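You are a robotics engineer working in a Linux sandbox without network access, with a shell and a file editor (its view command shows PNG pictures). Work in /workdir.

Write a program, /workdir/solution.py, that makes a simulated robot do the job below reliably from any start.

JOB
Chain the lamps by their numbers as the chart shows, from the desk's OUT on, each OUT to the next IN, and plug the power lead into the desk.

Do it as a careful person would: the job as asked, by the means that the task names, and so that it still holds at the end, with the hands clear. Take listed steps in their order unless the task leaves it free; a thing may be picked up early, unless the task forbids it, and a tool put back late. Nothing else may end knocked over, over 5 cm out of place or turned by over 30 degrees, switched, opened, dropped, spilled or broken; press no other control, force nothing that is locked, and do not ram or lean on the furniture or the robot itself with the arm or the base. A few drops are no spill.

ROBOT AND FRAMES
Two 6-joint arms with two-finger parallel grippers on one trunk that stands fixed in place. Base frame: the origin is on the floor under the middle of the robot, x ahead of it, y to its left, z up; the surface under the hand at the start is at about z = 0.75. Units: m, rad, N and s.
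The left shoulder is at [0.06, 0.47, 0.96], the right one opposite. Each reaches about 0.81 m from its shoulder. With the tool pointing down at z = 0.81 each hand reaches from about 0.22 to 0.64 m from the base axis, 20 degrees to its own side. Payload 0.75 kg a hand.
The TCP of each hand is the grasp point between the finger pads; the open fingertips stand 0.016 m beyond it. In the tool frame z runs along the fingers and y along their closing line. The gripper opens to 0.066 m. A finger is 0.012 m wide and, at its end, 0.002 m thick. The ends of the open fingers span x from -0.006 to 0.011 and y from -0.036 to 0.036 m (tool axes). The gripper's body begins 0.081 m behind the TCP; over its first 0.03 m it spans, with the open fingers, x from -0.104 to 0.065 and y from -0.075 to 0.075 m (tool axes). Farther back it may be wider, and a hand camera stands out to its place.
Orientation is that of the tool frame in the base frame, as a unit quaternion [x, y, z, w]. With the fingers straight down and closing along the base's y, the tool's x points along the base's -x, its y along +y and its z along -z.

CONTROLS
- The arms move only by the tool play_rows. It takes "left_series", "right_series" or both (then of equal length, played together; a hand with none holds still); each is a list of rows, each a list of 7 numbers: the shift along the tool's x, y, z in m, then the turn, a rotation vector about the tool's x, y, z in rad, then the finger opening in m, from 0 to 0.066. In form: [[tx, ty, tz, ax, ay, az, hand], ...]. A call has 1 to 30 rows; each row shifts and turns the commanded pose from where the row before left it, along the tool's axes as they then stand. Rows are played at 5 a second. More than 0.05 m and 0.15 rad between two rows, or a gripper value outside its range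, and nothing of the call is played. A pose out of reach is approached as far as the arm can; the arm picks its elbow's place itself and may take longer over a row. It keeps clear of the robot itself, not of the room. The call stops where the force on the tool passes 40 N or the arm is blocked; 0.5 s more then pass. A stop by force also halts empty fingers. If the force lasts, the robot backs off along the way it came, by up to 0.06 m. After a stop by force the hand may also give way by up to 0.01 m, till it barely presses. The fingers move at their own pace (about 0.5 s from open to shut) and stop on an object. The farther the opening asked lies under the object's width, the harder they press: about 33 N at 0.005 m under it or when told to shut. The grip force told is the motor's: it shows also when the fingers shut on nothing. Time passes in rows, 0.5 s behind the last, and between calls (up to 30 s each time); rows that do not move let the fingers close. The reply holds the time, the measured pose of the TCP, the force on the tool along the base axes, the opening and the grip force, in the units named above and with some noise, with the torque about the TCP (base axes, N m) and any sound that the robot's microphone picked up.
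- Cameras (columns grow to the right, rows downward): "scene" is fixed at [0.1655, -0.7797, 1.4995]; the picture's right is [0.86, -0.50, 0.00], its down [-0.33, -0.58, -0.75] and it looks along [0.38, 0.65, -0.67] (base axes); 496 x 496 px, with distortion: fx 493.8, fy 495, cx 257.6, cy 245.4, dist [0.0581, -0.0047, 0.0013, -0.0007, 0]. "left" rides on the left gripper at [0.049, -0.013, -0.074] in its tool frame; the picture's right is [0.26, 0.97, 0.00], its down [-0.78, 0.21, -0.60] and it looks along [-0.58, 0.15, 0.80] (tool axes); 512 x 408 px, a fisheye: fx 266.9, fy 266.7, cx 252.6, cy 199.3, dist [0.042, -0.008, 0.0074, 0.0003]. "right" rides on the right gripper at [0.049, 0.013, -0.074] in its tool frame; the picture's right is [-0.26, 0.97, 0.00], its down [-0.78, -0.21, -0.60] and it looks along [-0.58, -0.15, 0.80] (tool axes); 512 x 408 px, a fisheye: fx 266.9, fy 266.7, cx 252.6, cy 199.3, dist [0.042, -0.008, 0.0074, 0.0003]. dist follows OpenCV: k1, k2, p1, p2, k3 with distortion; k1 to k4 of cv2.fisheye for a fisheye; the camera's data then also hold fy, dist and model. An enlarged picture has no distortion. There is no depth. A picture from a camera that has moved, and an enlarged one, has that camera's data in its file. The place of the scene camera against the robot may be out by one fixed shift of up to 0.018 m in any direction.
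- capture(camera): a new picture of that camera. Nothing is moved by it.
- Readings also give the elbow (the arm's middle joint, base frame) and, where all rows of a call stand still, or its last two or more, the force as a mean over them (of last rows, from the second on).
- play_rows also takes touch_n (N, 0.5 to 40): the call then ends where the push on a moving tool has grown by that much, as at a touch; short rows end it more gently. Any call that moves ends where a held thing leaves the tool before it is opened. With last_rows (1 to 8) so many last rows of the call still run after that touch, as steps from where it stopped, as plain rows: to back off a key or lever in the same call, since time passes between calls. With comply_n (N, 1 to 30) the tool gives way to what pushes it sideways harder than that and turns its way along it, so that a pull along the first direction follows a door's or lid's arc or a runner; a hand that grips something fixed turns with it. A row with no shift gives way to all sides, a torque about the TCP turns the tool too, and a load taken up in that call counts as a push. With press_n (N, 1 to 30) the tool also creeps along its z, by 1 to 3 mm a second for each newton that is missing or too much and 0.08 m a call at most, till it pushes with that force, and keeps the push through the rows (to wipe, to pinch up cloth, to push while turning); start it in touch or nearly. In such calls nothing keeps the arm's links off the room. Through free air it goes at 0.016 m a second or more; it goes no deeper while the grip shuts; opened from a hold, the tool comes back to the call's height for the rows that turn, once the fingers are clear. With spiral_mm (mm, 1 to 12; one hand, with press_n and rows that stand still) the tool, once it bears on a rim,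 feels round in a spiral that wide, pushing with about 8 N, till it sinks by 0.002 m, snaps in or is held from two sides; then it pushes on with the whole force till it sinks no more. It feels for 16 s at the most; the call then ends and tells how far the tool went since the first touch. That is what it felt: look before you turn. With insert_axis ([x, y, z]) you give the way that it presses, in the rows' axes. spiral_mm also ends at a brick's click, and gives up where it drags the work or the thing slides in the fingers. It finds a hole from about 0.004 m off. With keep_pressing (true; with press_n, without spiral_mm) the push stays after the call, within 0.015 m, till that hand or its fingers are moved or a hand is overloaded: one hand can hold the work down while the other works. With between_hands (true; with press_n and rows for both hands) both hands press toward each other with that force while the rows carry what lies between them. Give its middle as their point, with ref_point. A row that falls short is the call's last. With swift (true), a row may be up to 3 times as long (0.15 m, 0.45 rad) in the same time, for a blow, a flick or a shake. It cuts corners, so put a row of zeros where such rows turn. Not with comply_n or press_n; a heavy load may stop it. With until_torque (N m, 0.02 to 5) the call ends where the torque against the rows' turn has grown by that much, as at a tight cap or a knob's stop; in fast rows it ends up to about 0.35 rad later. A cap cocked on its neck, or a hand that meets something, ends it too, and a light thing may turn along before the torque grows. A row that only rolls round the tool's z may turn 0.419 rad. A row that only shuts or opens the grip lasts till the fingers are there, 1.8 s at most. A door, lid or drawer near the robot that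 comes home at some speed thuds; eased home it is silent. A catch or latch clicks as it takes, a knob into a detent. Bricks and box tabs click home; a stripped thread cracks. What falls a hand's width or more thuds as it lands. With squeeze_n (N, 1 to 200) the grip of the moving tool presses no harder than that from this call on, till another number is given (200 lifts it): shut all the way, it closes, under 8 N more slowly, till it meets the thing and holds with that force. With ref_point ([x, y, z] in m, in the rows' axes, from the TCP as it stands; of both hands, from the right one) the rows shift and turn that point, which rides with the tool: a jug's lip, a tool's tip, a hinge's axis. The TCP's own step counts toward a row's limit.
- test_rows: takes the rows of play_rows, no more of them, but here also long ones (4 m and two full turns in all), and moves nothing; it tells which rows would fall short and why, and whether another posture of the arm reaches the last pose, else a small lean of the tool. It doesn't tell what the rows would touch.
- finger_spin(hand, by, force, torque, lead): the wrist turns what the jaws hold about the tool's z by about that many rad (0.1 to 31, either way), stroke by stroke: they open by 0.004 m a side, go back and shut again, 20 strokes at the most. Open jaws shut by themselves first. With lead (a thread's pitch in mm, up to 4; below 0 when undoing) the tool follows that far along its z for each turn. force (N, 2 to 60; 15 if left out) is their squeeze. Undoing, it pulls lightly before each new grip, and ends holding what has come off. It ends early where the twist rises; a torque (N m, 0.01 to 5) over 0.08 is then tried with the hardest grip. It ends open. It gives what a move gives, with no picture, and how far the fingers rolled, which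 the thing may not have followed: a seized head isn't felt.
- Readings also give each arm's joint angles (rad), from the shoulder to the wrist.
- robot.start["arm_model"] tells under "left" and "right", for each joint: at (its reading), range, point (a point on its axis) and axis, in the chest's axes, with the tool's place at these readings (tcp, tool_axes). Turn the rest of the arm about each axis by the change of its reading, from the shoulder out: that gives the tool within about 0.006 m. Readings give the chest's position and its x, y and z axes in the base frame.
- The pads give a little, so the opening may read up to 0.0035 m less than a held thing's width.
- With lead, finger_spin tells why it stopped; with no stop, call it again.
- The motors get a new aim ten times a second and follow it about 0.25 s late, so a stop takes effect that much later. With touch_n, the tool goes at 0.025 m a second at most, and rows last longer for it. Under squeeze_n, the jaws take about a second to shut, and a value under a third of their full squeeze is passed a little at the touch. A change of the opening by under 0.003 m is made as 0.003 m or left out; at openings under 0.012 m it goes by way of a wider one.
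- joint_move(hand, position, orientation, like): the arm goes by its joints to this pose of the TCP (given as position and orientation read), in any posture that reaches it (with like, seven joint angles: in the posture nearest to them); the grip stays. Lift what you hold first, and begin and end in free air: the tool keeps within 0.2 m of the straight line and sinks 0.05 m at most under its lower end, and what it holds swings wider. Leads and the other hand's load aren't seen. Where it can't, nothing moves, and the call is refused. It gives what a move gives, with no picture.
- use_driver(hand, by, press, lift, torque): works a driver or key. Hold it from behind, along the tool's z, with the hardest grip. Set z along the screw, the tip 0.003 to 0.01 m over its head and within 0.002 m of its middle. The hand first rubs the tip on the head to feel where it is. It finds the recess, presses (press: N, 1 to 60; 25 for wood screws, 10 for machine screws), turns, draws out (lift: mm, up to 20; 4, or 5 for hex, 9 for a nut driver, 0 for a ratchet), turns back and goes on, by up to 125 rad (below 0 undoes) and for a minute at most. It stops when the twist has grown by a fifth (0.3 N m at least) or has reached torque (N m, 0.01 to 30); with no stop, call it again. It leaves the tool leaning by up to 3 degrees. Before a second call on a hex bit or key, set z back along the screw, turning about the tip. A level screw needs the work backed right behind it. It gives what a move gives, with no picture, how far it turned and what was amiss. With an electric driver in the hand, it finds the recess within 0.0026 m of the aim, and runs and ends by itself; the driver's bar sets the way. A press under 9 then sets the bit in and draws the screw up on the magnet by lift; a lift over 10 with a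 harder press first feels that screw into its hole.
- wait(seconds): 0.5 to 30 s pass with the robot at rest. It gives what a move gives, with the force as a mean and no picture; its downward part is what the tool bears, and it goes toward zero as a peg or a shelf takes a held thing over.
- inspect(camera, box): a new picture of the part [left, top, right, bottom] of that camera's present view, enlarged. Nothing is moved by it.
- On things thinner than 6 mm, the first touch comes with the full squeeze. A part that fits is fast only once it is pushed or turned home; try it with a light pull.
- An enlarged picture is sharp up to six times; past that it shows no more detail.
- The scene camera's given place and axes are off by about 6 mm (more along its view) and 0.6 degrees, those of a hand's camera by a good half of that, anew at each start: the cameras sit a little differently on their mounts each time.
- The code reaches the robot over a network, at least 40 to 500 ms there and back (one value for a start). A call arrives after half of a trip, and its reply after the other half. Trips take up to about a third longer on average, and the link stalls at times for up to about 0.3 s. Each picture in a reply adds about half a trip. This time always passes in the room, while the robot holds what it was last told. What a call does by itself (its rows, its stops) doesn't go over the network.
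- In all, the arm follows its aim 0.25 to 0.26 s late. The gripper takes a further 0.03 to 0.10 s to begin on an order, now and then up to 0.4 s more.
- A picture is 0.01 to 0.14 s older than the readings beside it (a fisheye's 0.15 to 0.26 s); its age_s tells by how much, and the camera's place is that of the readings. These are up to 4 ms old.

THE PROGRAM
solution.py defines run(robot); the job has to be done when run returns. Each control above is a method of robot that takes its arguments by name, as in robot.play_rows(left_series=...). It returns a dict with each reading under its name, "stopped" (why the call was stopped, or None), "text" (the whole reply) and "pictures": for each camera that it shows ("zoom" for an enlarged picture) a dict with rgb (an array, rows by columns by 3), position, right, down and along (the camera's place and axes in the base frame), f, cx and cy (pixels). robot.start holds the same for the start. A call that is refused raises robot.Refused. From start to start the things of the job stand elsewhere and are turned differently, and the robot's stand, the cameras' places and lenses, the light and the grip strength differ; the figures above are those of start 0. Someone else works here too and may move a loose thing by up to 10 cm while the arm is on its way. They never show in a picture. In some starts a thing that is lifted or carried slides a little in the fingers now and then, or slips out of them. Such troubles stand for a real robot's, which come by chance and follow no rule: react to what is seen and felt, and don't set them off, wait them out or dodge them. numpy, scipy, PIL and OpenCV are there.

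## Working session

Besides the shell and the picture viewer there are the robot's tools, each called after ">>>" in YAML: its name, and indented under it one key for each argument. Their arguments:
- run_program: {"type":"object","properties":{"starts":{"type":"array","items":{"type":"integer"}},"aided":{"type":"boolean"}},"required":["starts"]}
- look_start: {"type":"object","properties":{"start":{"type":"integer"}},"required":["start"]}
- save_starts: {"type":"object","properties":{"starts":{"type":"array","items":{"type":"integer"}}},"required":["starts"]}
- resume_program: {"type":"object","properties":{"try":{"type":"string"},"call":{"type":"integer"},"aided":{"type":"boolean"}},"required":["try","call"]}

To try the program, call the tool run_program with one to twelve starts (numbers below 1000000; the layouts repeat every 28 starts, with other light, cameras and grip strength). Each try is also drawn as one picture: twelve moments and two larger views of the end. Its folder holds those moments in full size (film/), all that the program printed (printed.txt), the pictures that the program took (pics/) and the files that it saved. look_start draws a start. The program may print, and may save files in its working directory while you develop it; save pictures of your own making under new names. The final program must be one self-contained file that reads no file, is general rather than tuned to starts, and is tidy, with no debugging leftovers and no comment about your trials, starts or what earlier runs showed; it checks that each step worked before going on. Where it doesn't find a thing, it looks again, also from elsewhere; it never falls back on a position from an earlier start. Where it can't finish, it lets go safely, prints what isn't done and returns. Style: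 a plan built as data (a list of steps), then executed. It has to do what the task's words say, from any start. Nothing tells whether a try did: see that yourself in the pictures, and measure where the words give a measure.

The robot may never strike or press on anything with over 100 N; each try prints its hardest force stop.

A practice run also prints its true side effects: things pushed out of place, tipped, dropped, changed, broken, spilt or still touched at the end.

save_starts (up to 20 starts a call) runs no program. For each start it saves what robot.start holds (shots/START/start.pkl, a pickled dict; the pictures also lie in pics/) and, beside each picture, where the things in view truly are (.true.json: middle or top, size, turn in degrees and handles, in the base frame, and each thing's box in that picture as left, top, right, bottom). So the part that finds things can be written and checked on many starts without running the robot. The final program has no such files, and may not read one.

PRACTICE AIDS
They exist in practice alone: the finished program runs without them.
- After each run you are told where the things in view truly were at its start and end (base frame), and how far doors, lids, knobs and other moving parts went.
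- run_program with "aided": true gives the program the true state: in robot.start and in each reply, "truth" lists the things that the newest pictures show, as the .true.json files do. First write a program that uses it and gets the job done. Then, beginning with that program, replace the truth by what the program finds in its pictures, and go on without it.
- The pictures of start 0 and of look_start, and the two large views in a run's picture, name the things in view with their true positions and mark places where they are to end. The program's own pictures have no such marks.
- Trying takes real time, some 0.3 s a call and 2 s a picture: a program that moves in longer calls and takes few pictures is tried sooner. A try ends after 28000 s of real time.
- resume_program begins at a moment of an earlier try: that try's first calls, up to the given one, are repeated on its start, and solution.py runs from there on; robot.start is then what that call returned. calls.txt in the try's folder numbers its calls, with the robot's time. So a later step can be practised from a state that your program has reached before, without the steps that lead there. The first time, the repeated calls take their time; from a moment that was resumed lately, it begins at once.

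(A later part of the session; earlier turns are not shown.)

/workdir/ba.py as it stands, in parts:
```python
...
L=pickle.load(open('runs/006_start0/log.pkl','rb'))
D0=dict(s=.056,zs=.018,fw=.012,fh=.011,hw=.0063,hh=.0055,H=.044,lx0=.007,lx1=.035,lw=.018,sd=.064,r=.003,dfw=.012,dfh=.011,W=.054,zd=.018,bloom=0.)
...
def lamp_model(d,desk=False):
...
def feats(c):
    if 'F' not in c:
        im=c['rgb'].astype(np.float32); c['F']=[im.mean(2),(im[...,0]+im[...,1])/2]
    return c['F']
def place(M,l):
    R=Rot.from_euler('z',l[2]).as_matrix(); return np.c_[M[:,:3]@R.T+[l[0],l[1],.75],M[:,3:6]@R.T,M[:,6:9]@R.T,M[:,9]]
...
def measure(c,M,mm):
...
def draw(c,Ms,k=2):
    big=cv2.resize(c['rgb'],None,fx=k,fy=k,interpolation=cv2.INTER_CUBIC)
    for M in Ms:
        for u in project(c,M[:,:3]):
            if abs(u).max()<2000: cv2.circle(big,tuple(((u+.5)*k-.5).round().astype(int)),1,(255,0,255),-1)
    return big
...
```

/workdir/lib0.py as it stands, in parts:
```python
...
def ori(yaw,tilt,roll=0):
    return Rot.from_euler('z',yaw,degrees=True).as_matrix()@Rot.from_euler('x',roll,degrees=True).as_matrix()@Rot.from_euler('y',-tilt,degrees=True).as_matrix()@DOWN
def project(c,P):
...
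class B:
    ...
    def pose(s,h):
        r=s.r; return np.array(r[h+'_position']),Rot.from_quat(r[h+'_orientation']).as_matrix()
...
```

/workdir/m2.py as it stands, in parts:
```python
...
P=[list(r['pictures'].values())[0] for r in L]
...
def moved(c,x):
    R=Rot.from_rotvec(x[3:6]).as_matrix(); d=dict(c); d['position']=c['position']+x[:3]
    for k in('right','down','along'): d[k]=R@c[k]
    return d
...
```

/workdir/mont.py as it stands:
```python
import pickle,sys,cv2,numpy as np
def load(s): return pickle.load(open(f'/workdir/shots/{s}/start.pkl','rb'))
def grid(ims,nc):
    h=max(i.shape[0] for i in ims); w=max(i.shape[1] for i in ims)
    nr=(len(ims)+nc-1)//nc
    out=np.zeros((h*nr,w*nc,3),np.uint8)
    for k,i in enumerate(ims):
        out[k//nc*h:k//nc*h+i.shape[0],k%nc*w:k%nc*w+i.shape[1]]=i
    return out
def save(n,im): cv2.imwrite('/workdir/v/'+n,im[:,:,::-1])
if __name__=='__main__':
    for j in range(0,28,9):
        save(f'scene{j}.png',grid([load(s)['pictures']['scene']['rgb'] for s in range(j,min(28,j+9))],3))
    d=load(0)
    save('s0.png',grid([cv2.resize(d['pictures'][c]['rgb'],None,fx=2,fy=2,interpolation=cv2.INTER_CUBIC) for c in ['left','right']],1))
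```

```bash
cd /workdir; cat > ba2.py <<'E'
from ba import *
keys=list(D0)
lamps=np.array([[.511,.185,0],[.511,.05,0],[.511,-.078,0],[.511,-.208,0],[.511,-.338,0],[.511,-.468,0]])
views=[[L[i]['pic'],L[i+1]['pic']] for i in range(0,len(L),2)]
cx=np.array([np.r_[.008,0,.01,np.radians([-2.9,1.7,4.2])] if L[i]['cam']=='right' else np.r_[0,0.015,0,0,0,0] for i in range(0,len(L),2)])
d=dict(D0)
# coarse: dense score search by random-restart on blurred features
from scipy.optimize import minimize
def score(c,Ms,G):
    s=0
    for M in Ms:
        ins=project(c,M[:,:3]-M[:,6:9]*.002); out=project(c,M[:,:3]+M[:,6:9]*.002)
        f=lambda u:map_coordinates(G,[u[:,1],u[:,0]],order=1,cval=0)
        s+=np.clip(f(ins)-f(out),-60,60).sum()
    return s
rng=np.random.default_rng(0)
for v,(c,z) in enumerate(views):
    Ms=[place(lamp_model(d,k==0),l)[::2] for k,l in enumerate(lamps)]; M=np.vstack(Ms)
    G=gaussian_filter(feats(c)[0],1.0)
    pop=cx[v]+rng.normal(size=(1500,6))*[.008,.008,.008,.025,.025,.025]
    for it in range(12):
        sc=np.array([score(moved(c,x),[M],G) for x in pop]); o=np.argsort(-sc)[:15]; el=pop[o]
        pop=np.vstack([el,el[rng.integers(0,15,200)]+rng.normal(size=(200,6))*np.array([.004,.004,.004,.012,.012,.012])*.75**it])
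    cx[v]=el[0]; print(v,sc[o[0]].round(),np.round(cx[v][:3]*1e3,1),np.degrees(cx[v][3:]).round(1),flush=True)
pickle.dump((cx,lamps),open('ba_init.pkl','wb'))
save('a.png',cv2.resize(grid([draw(moved(views[v][0],cx[v]),[place(lamp_model(d,k==0),l) for k,l in enumerate(lamps)],1)[:220] for v in range(15)],3),None,fx=1,fy=1))
E
time python3 ba2.py
```

```text
0 6760.0 [ 7.4 -3.6  5.2] [-4.2  3.9  4.3]
1 9166.0 [11.2 -2.4  7.1] [-4.6  2.5  3.9]
2 11541.0 [11.9  2.2  6.9] [-4.7  2.   3.1]
3 10857.0 [18.   4.9  8. ] [-4.9  3.3  2. ]
4 8491.0 [5.  2.3 1.9] [-4.5  0.8  3.1]
5 8340.0 [6.1 0.1 3.4] [-4.5  1.7  4. ]
6 5931.0 [ 7.2 -1.   1.9] [-4.7  1.6  4.1]
7 6622.0 [ 5.8 -1.4  2.7] [-4.3  1.4  3.7]
8 1517.0 [ 1.8 11.6  6.9] [2.4 0.5 2.6]
9 5477.0 [19.6  2.6 -6.1] [1.1 0.5 1.9]
10 8229.0 [13.  11.6 -8.6] [-0.5 -1.5  1.2]
11 6069.0 [17.3  8.7 -2.9] [-0.3  1.1  0.3]
12 3400.0 [25.9  4.5 -8.9] [-0.3  1.3 -0.5]
13 1592.0 [19.9 -3.9 -6.5] [1.1 0.6 1.9]
14 1798.0 [ 14.5   5.4 -15.4] [0.5 0.4 1.9]
real	0m6.574s
user	0m6.684s
sys	0m0.080s
```

View /workdir/v/a.png

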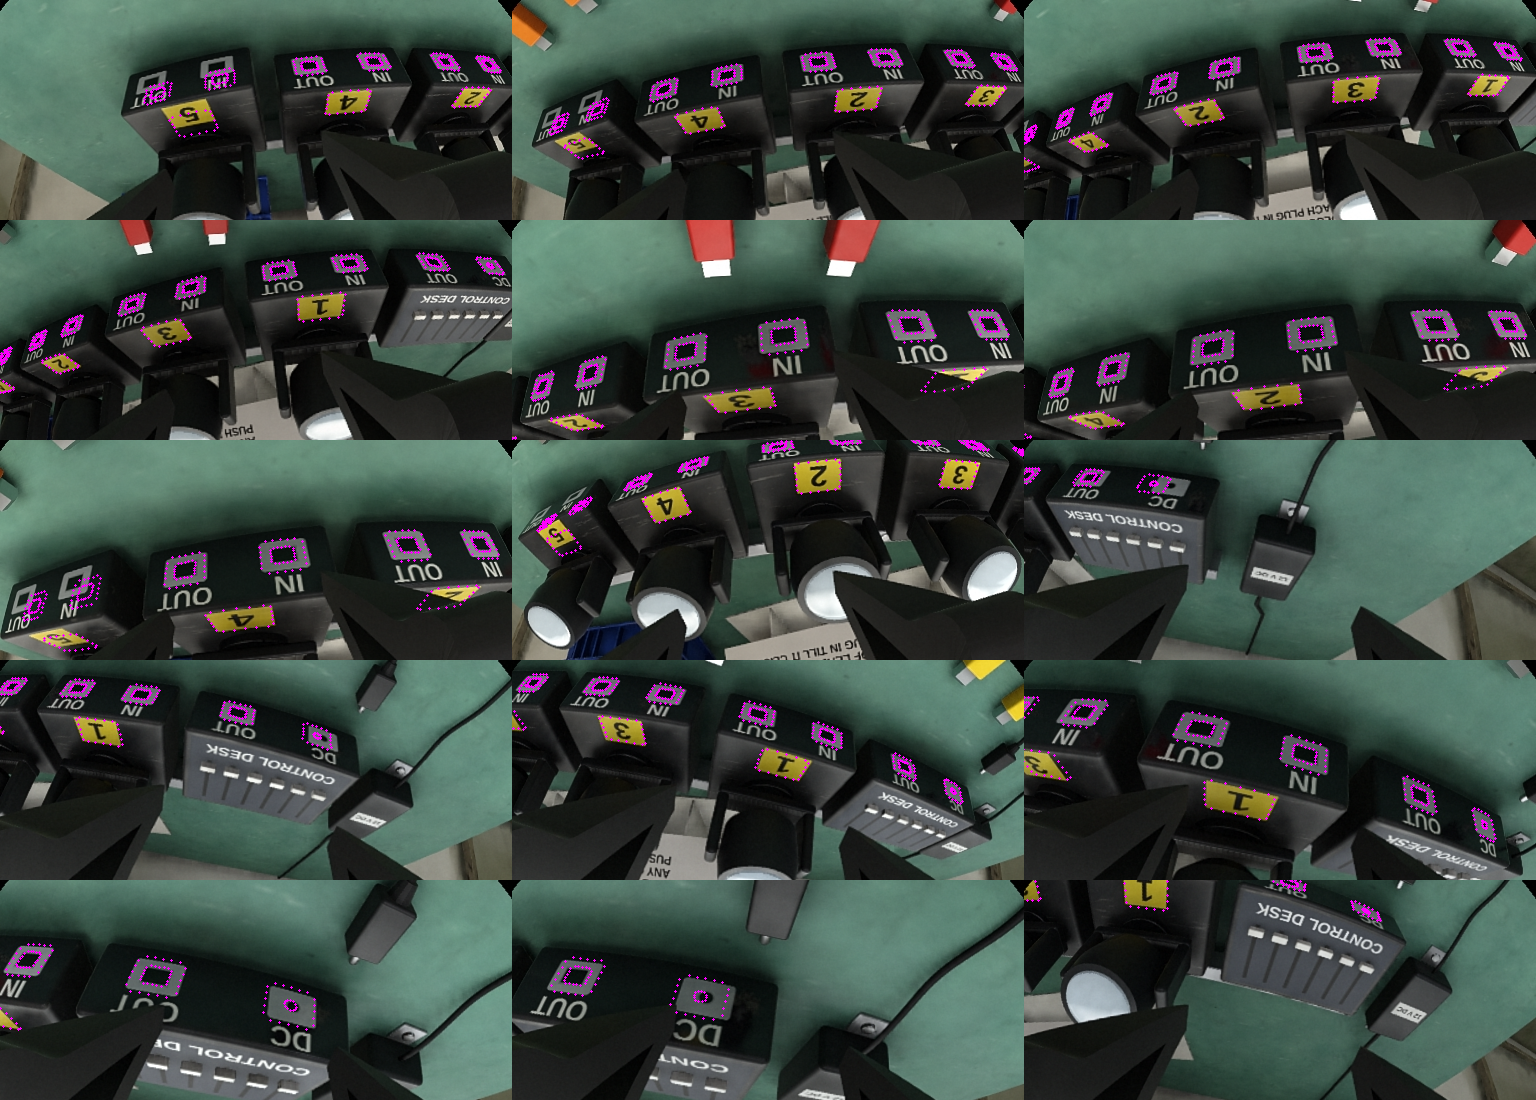

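```bash
cd /workdir; cat > ba3.py <<'E'
from ba import *
from scipy.sparse import lil_matrix
cx,lamps=pickle.load(open('ba_init.pkl','rb'))
lamps[5,0]=.499; lamps[0,1]=.188
d=dict(D0,sd=.07,dfw=.011,dfh=.01,pw=.0085,ph=.0075,pr=.0015,b0=-.0205,b1=.011,t1=.0225,tw=.006,th=.005)
views=[[L[i]['pic'],L[i+1]['pic']] for i in range(0,len(L),2)]
cx[8]=np.r_[.018,0,-.006,np.radians([1,.5,2])]
L4=pickle.load(open('runs/004_start0/log.pkl','rb')); P=[list(r['pictures'].values())[0] for r in L4]
views+=[[P[0]],[P[3],P[4]]]
cx=np.vstack([cx,np.r_[.0079,-.0004,.0106,np.radians([-2.94,1.72,4.23])],np.r_[.006,-.0004,.006,np.radians([-3.5,1.7,4.2])]])
T=np.array([t['centre'][:2]+[np.radians(t['yaw']+90)] for t in json.load(open('shots/0/pics/000_scene.true.json'))['things'] if 'plug' in t['name']])
plugs=T.copy()
def box_sil(cen,half,r,eye,skip=None):
    o=[]
    for ax in range(3):
        a,b=[k for k in range(3) if k!=ax]
        for sa in(1,-1):
            for sb in(1,-1):
                e=np.zeros(3); e[a]=sa*(half[a]-r); e[b]=sb*(half[b]-r); v=eye-cen-e
                if (sa*v[a]>0)==(sb*v[b]>0): continue
                t=np.eye(3)[ax]; n=np.cross(t,v); n/=np.linalg.norm(n); n*=np.sign(n[a]*sa+n[b]*sb)
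                for k in np.linspace(-.7,.7,4): o.append(np.r_[cen+e+t*k*half[ax]+n*r,t,n,2])
    return o
def plug_model(d,eye):
    o=box_sil(np.r_[(d['b0']+d['b1'])/2,0,d['ph']],np.r_[(d['b1']-d['b0'])/2,d['pw'],d['ph']],d['pr'],eye)
    o+=box_sil(np.r_[(d['t1']+d['b1'])/2,0,d['ph']],np.r_[(d['t1']-d['b1'])/2,d['tw'],d['th']],0,eye)
    return np.array(o)
def feats3(c):
    if 'F3' not in c:
        im=c['rgb'].astype(np.float32); g=im[...,1]-(im[...,0]*.6+im[...,2]*.4); 
        ref=np.array([88,135,115.]); ref/=np.linalg.norm(ref)
        c['F3']=np.minimum(np.linalg.norm(im-(im@ref)[...,None]*ref,axis=2),30)*5
    return c['F3']
def meas(c,M,mm):
    if M[0,9]==2:
        c2=dict(c); c2['F']=[feats3(c)]*2; u,n,ok=measure(c2,M,mm)
        return u,n,ok
    return measure(c,M,mm)
keys=[k for k in d if k not in('pw','ph','bloom','pr')]+['bloom']
def unpack(x):
    dd=dict(d); dd.update(zip(keys,x[:len(keys)])); k=len(keys)
    return dd,x[k:k+18].reshape(6,3),x[k+18:k+48].reshape(10,3),x[k+48:].reshape(-1,6)
def models(dd,la,pl,v,cam,eyes):
    o=[place(M,l) for M,l in zip([dd['_d']]+[dd['_l']]*5,la)]
    if v>=15:
        for p in pl:
            R=Rot.from_euler('z',p[2]).as_matrix(); o.append(place(plug_model(dd,R.T@(eyes[v]-[p[0],p[1],.75]) if False else eyes[v][len(o)-6]),p))
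    return o
x=np.r_[[d[k] for k in keys],lamps.ravel(),plugs.ravel(),cx.ravel()]
for it,mm in enumerate([3,3,2,2,1.5,1,1]):
    dd,la,pl,cx=unpack(x); dd['_l']=lamp_model(dd); dd['_d']=lamp_model(dd,True)
    eyes={v:[Rot.from_euler('z',p[2]).as_matrix().T@(views[v][0]['position']+cx[v][:3]-[p[0],p[1],.75]) for p in pl] for v in(15,16)}
    obs=[]
    for v,cs in enumerate(views):
        Ms=models(dd,la,pl,v,None,eyes)
        for c in cs:
            feats(c); feats3(c); cm=moved(c,cx[v]); U=[];N=[];OK=[]
            for M in Ms:
                u,n,ok=meas(cm,M,mm); ok&=((M[:,:3]-cm['position'])@cm['along']>.03)&(np.linalg.norm(M[:,:3]-cm['position'],axis=1)<.33)
                if ok.mean()<.45: ok[:]=False
                U.append(u);N.append(n);OK.append(ok)
            ok=np.concatenate(OK); obs.append((v,c,np.vstack(U)[ok],np.vstack(N)[ok],ok))
    def res(x,only=None):
        dd,la,pl,cx=unpack(x); dd['_l']=lamp_model(dd); dd['_d']=lamp_model(dd,True); o=[]; base=None
        for v,c,u,n,ok in obs:
            if only is not None and v!=only: o.append(np.full(len(u),np.nan)); continue
            if v>=15 or base is None: base=np.vstack(models(dd,la,pl,v,None,eyes))
            M=base[ok]; o.append(((project(moved(c,cx[v]),M[:,:3])-u)*n).sum(1)+dd['bloom']*1000*(M[:,9]<2))
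        o.append(((pl-T)/[.001,.001,.01]).ravel()*3); o.append((cx/[.03,.03,.03,.2,.2,.2]).ravel())
        return np.concatenate(o)
    for k in range(3):
        r=res(x); J=np.zeros((len(r),len(x))); n0=len(keys)+48
        for j in range(len(x)):
            y=x.copy(); y[j]+=1e-6; J[:,j]=np.nan_to_num(res(y,None if j<n0 else (j-n0)//6)-r)/1e-6
        w=1/(1+(r/(mm*.6))**2); w[-(30+cx.size):]=1
        x=x-np.linalg.solve(J.T@(J*w[:,None])+np.eye(len(x))*1e3,J.T@(w*r))
    print(it,len(r),np.median(abs(r)).round(3),flush=True)
dd,la,pl,cx=unpack(x); print({k:round(v*1000,2) for k,v in dd.items()}); print(np.c_[la[:,:2]*1000,np.degrees(la[:,2])].round(1)); print(np.c_[(pl-T)[:,:2]*1000,np.degrees(pl-T)[:,2]].round(1).tolist())
for v in range(len(cx)): print(v,(cx[v,:3]*1000).round(1),np.degrees(cx[v,3:]).round(2))
pickle.dump((dd,la,pl,cx),open('ba_out.pkl','wb'))
dd['_l']=lamp_model(dd); dd['_d']=lamp_model(dd,True)
save('a.png',grid([draw(moved(views[v][1],cx[v]),models(dd,la,pl,v,None,eyes),1) for v in(1,13,16)],3))
E
time python3 ba3.py
```

```text
0 5637 0.229
1 6056 0.22
2 6038 0.215
3 6033 0.215
4 6027 0.213
5 6024 0.208
6 6023 0.207
{'s': np.float64(55.98), 'zs': np.float64(23.62), 'fw': np.float64(13.11), 'fh': np.float64(9.99), 'hw': np.float64(6.51), 'hh': np.float64(4.5), 'H': np.float64(50.94), 'lx0': np.float64(5.26), 'lx1': np.float64(33.48), 'lw': np.float64(18.12), 'sd': np.float64(69.98), 'r': np.float64(3.23), 'dfw': np.float64(13.12), 'dfh': np.float64(10.01), 'W': np.float64(54.0), 'zd': np.float64(23.27), 'bloom': np.float64(-0.06), 'pw': 8.5, 'ph': 7.5, 'pr': 1.5, 'b0': np.float64(-22.25), 'b1': np.float64(10.02), 't1': np.float64(20.7), 'tw': np.float64(5.84), 'th': np.float64(4.24)}
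[[ 5.019e+02  1.900e+02  6.000e-01]
 [ 5.030e+02  5.000e+01  5.000e-01]
 [ 5.041e+02 -7.790e+01  4.000e-01]
 [ 5.047e+02 -2.058e+02  2.000e-01]
 [ 5.050e+02 -3.338e+02  1.000e-01]
 [ 4.924e+02 -4.616e+02  6.000e-01]]
[[0.0, 0.0, 0.0], [0.0, 0.0, 0.0], [-0.1, -0.0, -0.0], [0.0, 0.0, -0.0], [0.1, 0.3, -0.1], [-0.3, -0.3, -0.1], [0.1, 0.0, 0.0], [0.2, -0.0, 0.0], [-0.0, 0.1, -0.0], [0.0, 0.0, 0.0]]
0 [-4.2  1.2  1.7] [-4.34  1.26  4.37]
1 [-1.8  0.3  2.8] [-4.69 -0.48  3.85]
2 [-3.6  0.5  2.6] [-4.46 -1.44  3.58]
3 [-6.   0.3  2.5] [-4.29 -1.72  2.9 ]
4 [-5.   1.   2.9] [-4.36 -1.34  3.68]
5 [-2.7  1.4  2.5] [-4.5  -1.04  4.07]
6 [-1.1  1.4  2.7] [-4.57 -0.42  4.26]
7 [-4.1  0.9  3.4] [-4.39  0.16  3.75]
8 [ 0.  0. -0.] [0.6  0.3  1.19]
9 [ 8.   0.8 -0.1] [1.48 0.   2.69]
10 [8.1 0.7 1.6] [ 1.21 -0.11  3.14]
11 [7.4 0.4 0.8] [ 1.27 -0.08  2.76]
12 [ 7.6  0.7 -0.6] [ 1.34 -0.05  2.34]
13 [ 7.1 -0.6 -0.4] [1.78 0.01 2.63]
14 [ 5.1  2.  -0.8] [1.8  1.07 2.82]
15 [-2.7  2.4  4.3] [-3.76 -0.46  4.29]
16 [-3.1 -0.5  5.1] [-3.08 -0.38  5.13]
real	0m50.943s
user	0m53.069s
sys	0m0.260s
```

View /workdir/v/a.png

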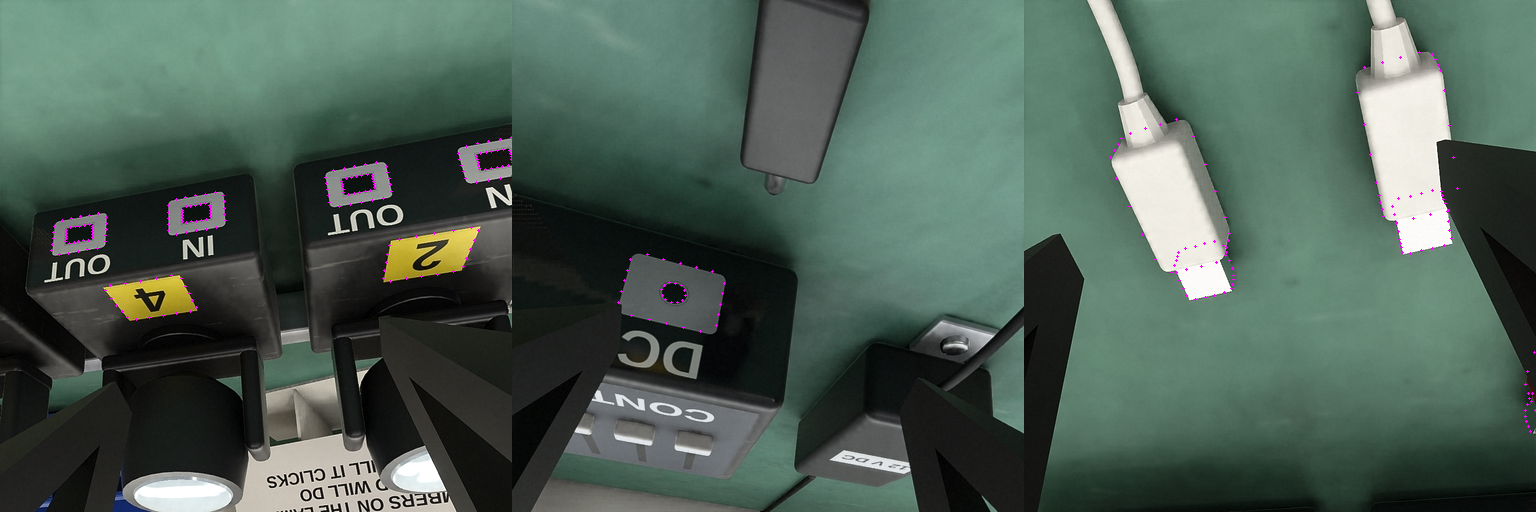

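```bash
cd /workdir; cat > kin.py <<'E'
import numpy as np, pickle
from scipy.spatial.transform import Rotation as Rot
J6=[0,1,3,4,5,6]
class Kin:
    def __init__(s,m,chest):
        s.at=np.array(m['at'])[J6]; s.pt=np.array(m['point'])[J6]+chest; s.ax=np.array(m['axis'])[J6]; s.ax/=np.linalg.norm(s.ax,axis=1)[:,None]
        s.p=np.array(m['tcp'])+chest; s.R=Rot.from_matrix(np.array(m['tool_axes']).T).as_matrix()
    def fk(s,q):
        R=np.eye(3);t=np.zeros(3);A=[];P=[]
        for a,c,d in zip(s.ax,s.pt,q-s.at):
            A.append(R@a);P.append(R@c+t); Q=Rot.from_rotvec(a*d).as_matrix(); t=t+R@(c-Q@c); R=R@Q
        p=R@s.p+t; A=np.array(A)
        return p,R@s.R,np.vstack([np.cross(A,p-np.array(P)).T,A.T])
    def ik(s,p,R,q):
        for i in range(20):
            a,B,J=s.fk(q); e=np.r_[p-a,Rot.from_matrix(R@B.T).as_rotvec()]; q=q+np.linalg.solve(J,e)
        return q
E
cat > k1.py <<'E'
from kin import *
from lib0 import ori
np.set_printoptions(suppress=True,linewidth=200)
st=pickle.load(open('shots/0/start.pkl','rb'))
K={h:Kin(st['arm_model'][h],np.array([0,0,.96])) for h in('left','right')}
L=pickle.load(open('runs/006_start0/log.pkl','rb'))
cm=[([0.44,-0.42,0.90],ori(0,35)),([0.44,-0.28,0.90],ori(0,35)),([0.44,-0.14,0.90],ori(0,35)),([0.44,0.0,0.90],ori(0,35)),([0.47,-0.06,0.83],ori(0,35)),([0.47,-0.2,0.83],ori(0,35)),([0.47,-0.33,0.83],ori(0,35)),([0.50,-0.25,0.95],ori(0,25)),([0.44,0.3,0.90],ori(0,35)),([0.44,0.16,0.90],ori(0,35)),([0.44,0.02,0.90],ori(0,35)),([0.47,0.06,0.83],ori(0,35)),([0.47,0.2,0.83],ori(0,35)),([0.47,0.25,0.82],ori(0,35)),([0.50,0.15,0.95],ori(0,25))]
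dd,la,pl,cx=pickle.load(open('ba_out.pkl','rb'))
pq=None
for i,(p,R) in enumerate(cm):
    e=L[2*i];h=e['cam'];r=e['read'];q=np.array(r[h+'_joint angles'])[J6]
    a,B,J=K[h].fk(q); pm=np.array(r[h+'_position']); Rm=Rot.from_quat(r[h+'_orientation']).as_matrix()
    qm=K[h].ik(pm,Rm,q); qc=K[h].ik(np.array(p),R,q)
    c=e['pic']; Rc=np.c_[c['right'],c['down'],c['along']]
    Q=Rot.from_rotvec(cx[i,3:]).as_matrix(); tcp=c['position']+cx[i,:3]+Q@(pm-c['position'])
    print(h[0],'fk',((a-pm)*1e3).round(1),'cmd-q',((qc-qm)*1e3).round(0),'dq',None if pq is None else np.sign(q-pq),'tau',(J.T@np.r_[r[h+'_contact_force'],r[h+'_wrist_torque']]).round(2),'tcp err',((tcp-pm)*1e3).round(1),'rot tool',np.degrees(Rm.T@cx[i,3:]).round(1),'cam',((c['position']-pm)@Rm*1e3).round(1))
    pq=q
E
python3 k1.py
```

```text
r fk [-0.4  0.3 -0.6] cmd-q [-19.  10.  -1.  -3.  -6. -20.] dq None tau [-0.12 -1.37 -1.75 -0.04 -0.44  0.05] tcp err [-4.   5.   0.7] rot tool [ 1.   1.3 -6.1] cam [ 49.2  13.2 -73.3]
r fk [ 0.1 -0.   0.4] cmd-q [ -6.  -5. -11.  14.   9. -28.] dq [ 1.  1. -1. -1.  1.  1.] tau [-0.63  0.13  2.1   0.27  0.89  0.05] tcp err [-0.8  3.3  4.5] rot tool [ 1.7 -0.5 -5.8] cam [ 48.7  13.4 -73.7]
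r fk [0.3 0.3 0.5] cmd-q [-2.  2. -2.  1. -1. -2.] dq [ 1.  1. -1.  1.  1.  1.] tau [-0.24 -0.13  2.05  0.29  1.12 -0.07] tcp err [-2.1  3.2  5.6] rot tool [ 1.6 -1.4 -5.5] cam [ 48.3  13.5 -73.6]
r fk [ 0.1 -0.3 -0.5] cmd-q [ 2.  2.  1. -0. -3.  4.] dq [ 1.  1. -1.  1.  1. -1.] tau [-1.25  1.13  3.18  0.27  2.28 -0.03] tcp err [-4.5  2.1  5.9] rot tool [ 1.9 -1.7 -4.8] cam [ 48.1  13.4 -73.9]
r fk [-0.6  0.3 -0.2] cmd-q [  7. -23.  16. -13.  -6.  18.] dq [-1.  1.  1. -1. -1.  1.] tau [ 1.19  0.52 -2.3  -0.07 -1.8   0.08] tcp err [-3.4  3.8  5.8] rot tool [ 1.6 -1.4 -5.5] cam [ 48.7  13.6 -73.7]
r fk [-0.1  0.3  0.2] cmd-q [  1. -18.  11. -17.  -6.  14.] dq [-1. -1.  1. -1. -1.  1.] tau [ 0.52  0.92 -1.88 -0.14 -1.05  0.08] tcp err [-1.2  4.7  4.9] rot tool [ 1.4 -1.1 -5.9] cam [ 48.6  13.4 -73.9]
r fk [0.3 0.1 0.3] cmd-q [ -8. -16.   6. -21.  -4.   4.] dq [-1. -1.  1. -1. -1.  1.] tau [ 0.37  0.38 -2.24 -0.09 -0.62  0.11] tcp err [0.1 4.9 4.3] rot tool [ 1.4 -0.4 -6.1] cam [ 48.5  13.3 -73.4]
r fk [ 0.1 -0.4 -0.5] cmd-q [ -2.  10. -13.  -1.  -1.  -4.] dq [ 1. -1. -1.  1.  1. -1.] tau [-0.9   0.05  2.5  -0.01  1.55  0.01] tcp err [-3.4  2.3  4.1] rot tool [ 2.4  0.2 -5.2] cam [ 48.7  13.4 -73.6]
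l fk [ 0.1 -0.5 -0.1] cmd-q [ -5.   9.  -9. -21. -11.  11.] dq [ 1. -1.  1. -1. -1.  1.] tau [-0.61  0.03  1.95  0.25  1.13  0.07] tcp err [-0.5  2.  -0.3] rot tool [-1.2  0.3 -0.6] cam [ 48.4 -12.8 -74. ]
l fk [ 0.2  0.  -0.1] cmd-q [ -2.  11.  -8. -10.  -5.  14.] dq [ 1.  1. -1.  1.  1.  1.] tau [-0.95 -0.11  2.21  0.12  1.28 -0.11] tcp err [7.3 5.5 0.3] rot tool [-2.7  0.  -1.4] cam [ 48.3 -12.9 -74.1]
l fk [-0.1  0.5 -0.6] cmd-q [-1.  4. -6. -2. -1. -0.] dq [ 1.  1. -1.  1.  1. -1.] tau [-0.7   0.48  2.74  0.33  1.94 -0.03] tcp err [7.4 5.9 2. ] rot tool [-2.8 -0.1 -1.9] cam [ 48.2 -12.7 -74.1]
l fk [-0.   0.5 -0.6] cmd-q [  4.   6.  16. -17. -12.  20.] dq [-1.  1.  1. -1. -1.  1.] tau [ 0.33 -2.28 -1.68 -0.29 -0.25  0.02] tcp err [6.7 5.  1.3] rot tool [-2.6 -0.1 -1.5] cam [ 47.9 -12.7 -74. ]
l fk [-0.5 -0.5 -0. ] cmd-q [ -3. -27.  19. -20.  -7.  15.] dq [-1. -1.  1. -1. -1.  1.] tau [ 0.82  1.1  -1.97 -0.15 -1.18  0.04] tcp err [ 6.9  4.8 -0.2] rot tool [-2.4 -0.  -1.2] cam [ 48.7 -12.9 -74.1]
l fk [ 0.2 -0.1  0.3] cmd-q [ -4. -22.  16. -28.  -3.  21.] dq [-1. -1.  1. -1. -1.  1.] tau [ 0.49  0.98 -1.66 -0.15 -0.77  0.03] tcp err [6.4 4.2 0.1] rot tool [-2.9  0.  -1.2] cam [ 48.4 -12.7 -74.2]
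l fk [-0.1  0.1 -0.3] cmd-q [  5.   8. -17.  -7.   9.   3.] dq [ 1.  1. -1.  1.  1. -1.] tau [-1.13  0.68  3.08  0.07  1.96 -0.  ] tcp err [ 3.5  7.1 -1.7] rot tool [-2.8  1.1 -1.8] cam [ 48.5 -12.9 -74.1]
```

```bash
cd /workdir; cat > exp.py <<'E'
def run(robot):
    b=B(robot)
    import io,contextlib
    def go(h,p,R,**k):
        with contextlib.redirect_stdout(io.StringIO()): r=b.go(h,p,R,**k)
        return b.pose(h)
    go('left',[0.30,0.40,1.0],ori(0,0))
    R=ori(0,30); p0=np.array([0.46,-0.18,0.83]); h='right'
    go(h,p0,R)
    for name,d in [('z+',[0,0,1]),('z-',[0,0,-1]),('z+',[0,0,1]),('y+',[0,1,0]),('y-',[0,-1,0]),('x+',[1,0,0]),('x-',[-1,0,0])]:
        o=[]
        for i in range(8):
            p=b.cmd[h][0]+np.array(d)*.003
            pm,Rm=go(h,p,R); o.append('%5.1f %5.1f %5.1f'%tuple((pm-p)*1000))
        print(name,' | '.join(o),b.r['clock'])
    rng=np.random.default_rng(0)
    for k in range(8):
        t=p0+rng.normal(size=3)*(.02 if k%2 else .004); pc=t.copy() if k%2 else b.cmd[h][0]+t-b.pose(h)[0]; Rc=R; o=[]
        for i in range(6):
            pm,Rm=go(h,pc,Rc); o.append('%5.1f %5.1f %5.1f (%.1f)'%(*((pm-t)*1000),np.degrees(Rot.from_matrix(R@Rm.T).magnitude())))
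            pc=pc+(t-pm); Rc=R@Rm.T@Rc
        p0=t
        print(' | '.join(o))
    for i in range(4):
        r=robot.wait(seconds=2); print(r[h+'_position'],r[h+'_contact_force'])
E
cat lib0.py exp.py > solution.py
```

```text
(no output)
```

>>> run_program:
  starts: [0]

```text
start 0: the program ran to its end; ended at 122 s after 110 calls; force stops 0; side effects: none; picture: runs/007_start0/film.png
truly, at the start (base frame, m): yellow lead middle [0.295, 0.181, 0.753]; yellow plug middle [0.401, 0.199, 0.757], turned -96.0 degrees; yellow plug middle [0.395, 0.143, 0.757], turned -96.0 degrees; red lead middle [0.35, -0.025, 0.753]; red plug middle [0.457, -0.016, 0.757], turned -101.0 degrees; red plug middle [0.447, -0.071, 0.757], turned -101.0 degrees; white lead middle [0.276, -0.152, 0.753]; white plug middle [0.375, -0.113, 0.757], turned -83.0 degrees; white plug middle [0.382, -0.168, 0.757], turned -83.0 degrees; blue lead middle [0.244, -0.232, 0.753]; blue plug middle [0.351, -0.24, 0.757], turned -110.0 degrees; blue plug middle [0.332, -0.293, 0.757], turned -110.0 degrees; orange lead middle [0.303, -0.431, 0.753]; orange plug middle [0.399, -0.384, 0.757], turned -79.0 degrees; orange plug middle [0.41, -0.439, 0.757], turned -79.0 degrees; power lead middle [0.402, 0.298, 0.755]
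truly, at the end (base frame, m): yellow lead middle [0.295, 0.181, 0.753]; yellow plug middle [0.401, 0.199, 0.757], turned -96.0 degrees; yellow plug middle [0.395, 0.143, 0.757], turned -96.0 degrees; red lead middle [0.35, -0.025, 0.753]; red plug middle [0.457, -0.016, 0.757], turned -101.0 degrees; red plug middle [0.447, -0.071, 0.757], turned -101.0 degrees; white lead middle [0.276, -0.152, 0.753]; white plug middle [0.375, -0.113, 0.757], turned -83.0 degrees; white plug middle [0.382, -0.168, 0.757], turned -83.0 degrees; blue lead middle [0.244, -0.232, 0.753]; blue plug middle [0.351, -0.24, 0.757], turned -110.0 degrees; blue plug middle [0.332, -0.293, 0.757], turned -110.0 degrees; orange lead middle [0.303, -0.431, 0.753]; orange plug middle [0.399, -0.384, 0.757], turned -79.0 degrees; orange plug middle [0.41, -0.439, 0.757], turned -79.0 degrees; power lead middle [0.402, 0.298, 0.755]
.8   0.0  -9.2 |  -2.0  -0.6 -10.6 |  -2.3  -0.9 -11.5 |  -2.7  -1.9 -11.2 |  -2.9  -1.8 -10.3 13.5
z-  -2.6  -1.4  -7.0 |  -1.7  -0.9  -3.4 |  -0.9   0.1   0.2 |   0.3   1.5   3.9 |   0.9   1.6   5.2 |   1.6   2.3   6.0 |   1.5   2.4   5.4 |   2.0   2.6   6.1 21.4
z+   1.8   2.5   2.9 |   0.4   1.7  -0.7 |  -0.4   0.5  -4.4 |  -1.2  -0.2  -7.6 |  -1.4  -0.3  -8.6 |  -1.9  -1.1  -8.9 |  -2.6  -1.9 -11.5 |  -3.0  -2.2 -11.8 29.5
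y+  -1.7  -3.6  -9.5 |  -2.0  -3.1  -6.8 |  -0.3  -2.6  -3.2 |   0.0  -2.1  -0.6 |   0.3  -2.3   1.9 |  -0.3  -1.9   2.1 |   0.1  -1.1   2.4 |   0.4  -1.7   3.1 37.6
y-   0.3   1.8   2.7 |  -0.4   3.0   0.6 |  -0.8   1.7  -2.6 |  -0.3   1.3  -4.9 |  -0.9   1.2  -7.0 |  -1.3   1.8  -7.7 |  -0.9   1.2  -7.4 |  -1.3   1.5  -7.4 45.6
x+  -3.2  -0.1  -7.3 |  -2.9   0.0  -4.6 |  -3.0  -0.1  -2.7 |  -3.0   0.2  -0.1 |  -3.6   0.9   1.6 |  -2.5   0.9   2.0 |  -3.0   1.0   2.0 |  -2.2   0.4   2.6 53.6
x-   0.8   0.5   2.6 |   0.4   0.1  -0.1 |  -0.0  -0.3  -2.7 |  -0.7  -0.3  -5.5 |   0.4  -0.9  -7.3 |  -0.7  -0.6  -7.5 |   1.0  -1.1  -7.5 |   0.8  -1.0  -7.3 61.6
  2.2   1.5  13.5 (0.8) |   0.1  -0.9   0.5 (0.2) |  -0.9  -0.3  -1.1 (0.2) |  -2.3  -0.6  -2.6 (0.4) |  -2.1  -0.6  -2.2 (0.4) |  -0.9   0.1  -1.0 (0.3)
 -0.2  -0.4  -6.0 (0.7) |  -0.7   0.7   0.0 (0.5) |  -0.1   0.1   0.1 (0.2) |  -0.1   0.0   0.2 (0.2) |  -0.5  -0.3  -0.9 (0.6) |  -3.0  -1.6  -2.3 (0.5)
  1.2   3.0  10.8 (0.2) |   4.1   2.4   3.9 (0.5) |   2.6  -0.5  -0.4 (0.5) |  -0.4  -2.3  -3.3 (0.3) |  -3.4  -2.4  -4.4 (1.1) |  -1.8  -1.6  -3.1 (0.7)
  1.3   1.8  -6.0 (1.0) |  -1.5  -1.5   0.6 (0.1) |  -1.5  -1.4   0.8 (0.1) |   0.3  -0.1   2.3 (0.4) |   1.4   0.6   3.9 (0.4) |   1.2   2.1   2.4 (0.5)
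  2.8   1.1  -0.1 (0.7) |  -1.5  -0.2  -2.9 (0.3) |  -2.2  -0.2  -3.4 (0.8) |  -1.6  -0.8  -3.2 (0.5) |  -1.1  -2.2  -3.0 (0.6) |   0.8  -0.6   0.8 (0.5)
  1.2  -0.4  -5.1 (0.9) |  -0.4   0.6  -1.0 (0.4) |  -0.4  -0.6   0.2 (0.2) |  -0.5  -0.7   0.3 (0.3) |  -2.5  -0.0  -0.6 (0.9) |  -0.9  -0.0   0.4 (0.1)
  1.9   1.6   7.1 (0.4) |   2.8   0.2   1.8 (0.7) |   2.5   0.3   0.9 (0.3) |  -0.9   0.6  -1.1 (0.2) |  -1.1   0.4  -1.3 (0.3) |  -2.0  -0.2  -2.5 (0.5)
 -1.1  -0.7   0.4 (0.5) |   0.3  -1.0   1.0 (0.2) |   0.4   0.0  -0.1 (0.3) |   1.8   2.0   0.6 (0.4) |   0.6   0.2  -1.0 (0.3) |  -0.2  -0.5  -1.3 (0.4)
[0.4471, -0.2213, 0.8316] [0.3, -0.5, -1.1]
[0.447, -0.2214, 0.8316] [0.1, 0.7, -0.8]
[0.4469, -0.2214, 0.8316] [0.7, 0.7, -1.4]
[0.4466, -0.2213, 0.8314] [0.9, 0.4, -0.9]
```

```bash
cd /workdir; cat runs/007_start0/printed.txt | head -8
```

```text
z+   1.3   3.4   1.4 |   0.2   2.2  -2.2 |  -1.0   1.3  -5.7 |  -1.8   0.0  -9.2 |  -2.0  -0.6 -10.6 |  -2.3  -0.9 -11.5 |  -2.7  -1.9 -11.2 |  -2.9  -1.8 -10.3 13.5
z-  -2.6  -1.4  -7.0 |  -1.7  -0.9  -3.4 |  -0.9   0.1   0.2 |   0.3   1.5   3.9 |   0.9   1.6   5.2 |   1.6   2.3   6.0 |   1.5   2.4   5.4 |   2.0   2.6   6.1 21.4
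z+   1.8   2.5   2.9 |   0.4   1.7  -0.7 |  -0.4   0.5  -4.4 |  -1.2  -0.2  -7.6 |  -1.4  -0.3  -8.6 |  -1.9  -1.1  -8.9 |  -2.6  -1.9 -11.5 |  -3.0  -2.2 -11.8 29.5
y+  -1.7  -3.6  -9.5 |  -2.0  -3.1  -6.8 |  -0.3  -2.6  -3.2 |   0.0  -2.1  -0.6 |   0.3  -2.3   1.9 |  -0.3  -1.9   2.1 |   0.1  -1.1   2.4 |   0.4  -1.7   3.1 37.6
y-   0.3   1.8   2.7 |  -0.4   3.0   0.6 |  -0.8   1.7  -2.6 |  -0.3   1.3  -4.9 |  -0.9   1.2  -7.0 |  -1.3   1.8  -7.7 |  -0.9   1.2  -7.4 |  -1.3   1.5  -7.4 45.6
x+  -3.2  -0.1  -7.3 |  -2.9   0.0  -4.6 |  -3.0  -0.1  -2.7 |  -3.0   0.2  -0.1 |  -3.6   0.9   1.6 |  -2.5   0.9   2.0 |  -3.0   1.0   2.0 |  -2.2   0.4   2.6 53.6
x-   0.8   0.5   2.6 |   0.4   0.1  -0.1 |  -0.0  -0.3  -2.7 |  -0.7  -0.3  -5.5 |   0.4  -0.9  -7.3 |  -0.7  -0.6  -7.5 |   1.0  -1.1  -7.5 |   0.8  -1.0  -7.3 61.6
  2.2   1.5  13.5 (0.8) |   0.1  -0.9   0.5 (0.2) |  -0.9  -0.3  -1.1 (0.2) |  -2.3  -0.6  -2.6 (0.4) |  -2.1  -0.6  -2.2 (0.4) |  -0.9   0.1  -1.0 (0.3)
```

```bash
cd /workdir; cat > exp.py <<'E'
def run(robot):
    b=B(robot)
    import io,contextlib
    def go(h,p,R,**k):
        with contextlib.redirect_stdout(io.StringIO()): r=b.go(h,p,R,**k)
        return b.pose(h)
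    rng=np.random.default_rng(0); D=[]
    for h,o,p0 in [('right','left',[0.45,-0.2,0.86]),('left','right',[0.45,0.1,0.86])]:
        go(o,[0.30,0.40*(1 if o=='left' else -1),1.0],ori(0,0))
        K=Kin(robot.start['arm_model'][h],np.array([0,0,.96]))
        go(h,p0,ori(0,30))
        q0=K.ik(np.array(p0),ori(0,30),np.array(b.r[h+'_joint angles'])[J6]); qc=q0.copy(); s=np.sign(rng.normal(size=6))
        for i in range(60):
            s=np.where(rng.random(6)<.25,-s,s); s=np.where(abs(qc-q0)>[.06,.04,.04,.08,.08,.08],-np.sign(qc-q0),s)
            qc=qc+s*rng.random(6)*np.array([.012,.02,.02,.03,.02,.03])*(2 if i%3==0 else 1)
            p,R,_=K.fk(qc); pm,Rm=go(h,p,R)
            D.append((h,qc.copy(),K.ik(pm,Rm,qc),np.array(b.r[h+'_joint angles'])[J6],b.r['clock']))
    pickle.dump(D,open('D.pkl','wb'))
E
cat lib0.py kin.py exp.py > solution.py
```

```text
(no output)
```

>>> run_program:
  starts: [0,1]

```text
start 0: the program ran to its end; ended at 134 s after 124 calls; force stops 0; side effects: none; picture: runs/008_start0/film.png
truly, at the start (base frame, m): yellow lead middle [0.295, 0.181, 0.753]; yellow plug middle [0.401, 0.199, 0.757], turned -96.0 degrees; yellow plug middle [0.395, 0.143, 0.757], turned -96.0 degrees; red lead middle [0.35, -0.025, 0.753]; red plug middle [0.457, -0.016, 0.757], turned -101.0 degrees; red plug middle [0.447, -0.071, 0.757], turned -101.0 degrees; white lead middle [0.276, -0.152, 0.753]; white plug middle [0.375, -0.113, 0.757], turned -83.0 degrees; white plug middle [0.382, -0.168, 0.757], turned -83.0 degrees; blue lead middle [0.244, -0.232, 0.753]; blue plug middle [0.351, -0.24, 0.757], turned -110.0 degrees; blue plug middle [0.332, -0.293, 0.757], turned -110.0 degrees; orange lead middle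 [0.303, -0.431, 0.753]; orange plug middle [0.399, -0.384, 0.757], turned -79.0 degrees; orange plug middle [0.41, -0.439, 0.757], turned -79.0 degrees; power lead middle [0.402, 0.298, 0.755]
truly, at the end (base frame, m): yellow lead middle [0.295, 0.181, 0.753]; yellow plug middle [0.401, 0.199, 0.757], turned -96.0 degrees; yellow plug middle [0.395, 0.143, 0.757], turned -96.0 degrees; red lead middle [0.35, -0.025, 0.753]; red plug middle [0.457, -0.016, 0.757], turned -101.0 degrees; red plug middle [0.447, -0.071, 0.757], turned -101.0 degrees; white lead middle [0.276, -0.152, 0.753]; white plug middle [0.375, -0.113, 0.757], turned -83.0 degrees; white plug middle [0.382, -0.168, 0.757], turned -83.0 degrees; blue lead middle [0.244, -0.232, 0.753]; blue plug middle [0.351, -0.24, 0.757], turned -110.0 degrees; blue plug middle [0.332, -0.293, 0.757], turned -110.0 degrees; orange lead middle [0.303, -0.431, 0.753]; orange plug middle [0.399, -0.384, 0.757], turned -79.0 degrees; orange plug middle [0.41, -0.439, 0.757], turned -79.0 degrees; power lead middle [0.402, 0.298, 0.755]

start 1: the program ran to its end; ended at 131 s after 124 calls; force stops 0; side effects: none; picture: runs/008_start1/film.png
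truly, at the start (base frame, m): yellow lead middle [0.329, 0.146, 0.753]; yellow plug middle [0.418, 0.205, 0.757], turned -72.0 degrees; yellow plug middle [0.436, 0.152, 0.757], turned -71.0 degrees; red lead middle [0.402, 0.016, 0.753]; red plug middle [0.509, 0.03, 0.757], turned -98.0 degrees; red plug middle [0.501, -0.026, 0.757], turned -98.0 degrees; white lead middle [0.351, -0.142, 0.753]; white plug middle [0.443, -0.088, 0.757], turned -74.0 degrees; white plug middle [0.458, -0.142, 0.757], turned -74.0 degrees; blue lead middle [0.352, -0.242, 0.753]; blue plug middle [0.451, -0.198, 0.757], turned -81.0 degrees; blue plug middle [0.459, -0.253, 0.757], turned -81.0 degrees; orange lead middle [0.32, -0.362, 0.753]; orange plug middle [0.427, -0.349, 0.757], turned -98.0 degrees; orange plug middle [0.418, -0.405, 0.757], turned -98.0 degrees; power lead middle [0.447, 0.294, 0.755]
truly, at the end (base frame, m): yellow lead middle [0.329, 0.146, 0.753]; yellow plug middle [0.418, 0.205, 0.757], turned -72.0 degrees; yellow plug middle [0.436, 0.152, 0.757], turned -71.0 degrees; red lead middle [0.402, 0.016, 0.753]; red plug middle [0.501, -0.026, 0.757], turned -98.0 degrees; white lead middle [0.351, -0.142, 0.753]; white plug middle [0.443, -0.088, 0.757], turned -74.0 degrees; white plug middle [0.458, -0.142, 0.757], turned -74.0 degrees; blue lead middle [0.352, -0.242, 0.753]; blue plug middle [0.451, -0.198, 0.757], turned -81.0 degrees; blue plug middle [0.459, -0.253, 0.757], turned -81.0 degrees; orange lead middle [0.32, -0.362, 0.753]; orange plug middle [0.427, -0.349, 0.757], turned -98.0 degrees; orange plug middle [0.418, -0.405, 0.757], turned -98.0 degrees; power lead middle [0.447, 0.294, 0.755]; black plug middle [0.49, 0.215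, 0.757], turned -91.0 degrees
```

```bash
cd /workdir; ls runs; cat > k2.py <<'E'
import pickle,numpy as np,cv2,glob
from mont import *
ims=[]
for f in sorted(glob.glob('runs/*/D.pkl')):
  D=pickle.load(open(f,'rb'))
  for h in('right','left'):
    qc=np.array([d[1] for d in D if d[0]==h]); qm=np.array([d[2] for d in D if d[0]==h])
    for j in range(6):
        im=np.full((240,240,3),255,np.uint8); cv2.line(im,(120,0),(120,240),(200,200,200)); cv2.line(im,(0,120),(240,120),(200,200,200))
        for k in range(-40,41,10): cv2.line(im,(115,120+k*3),(125,120+k*3),(0,0,0)); cv2.line(im,(120+k*3,115),(120+k*3,125),(0,0,0))
        for a,b in zip((qc[1:,j]-qm[:-1,j]),np.diff(qm[:,j])): cv2.circle(im,(int(120+a*3000),int(120-b*3000)),2,(255,0,0),-1)
        cv2.rectangle(im,(0,0),(239,239),(0,0,0)); ims.append(im)
save('a.png',grid(ims,6))
E
python3 k2.py
```

```text
002_start1
004_start0
005_start0
006_start0
007_start0
008_start0
008_start1
```

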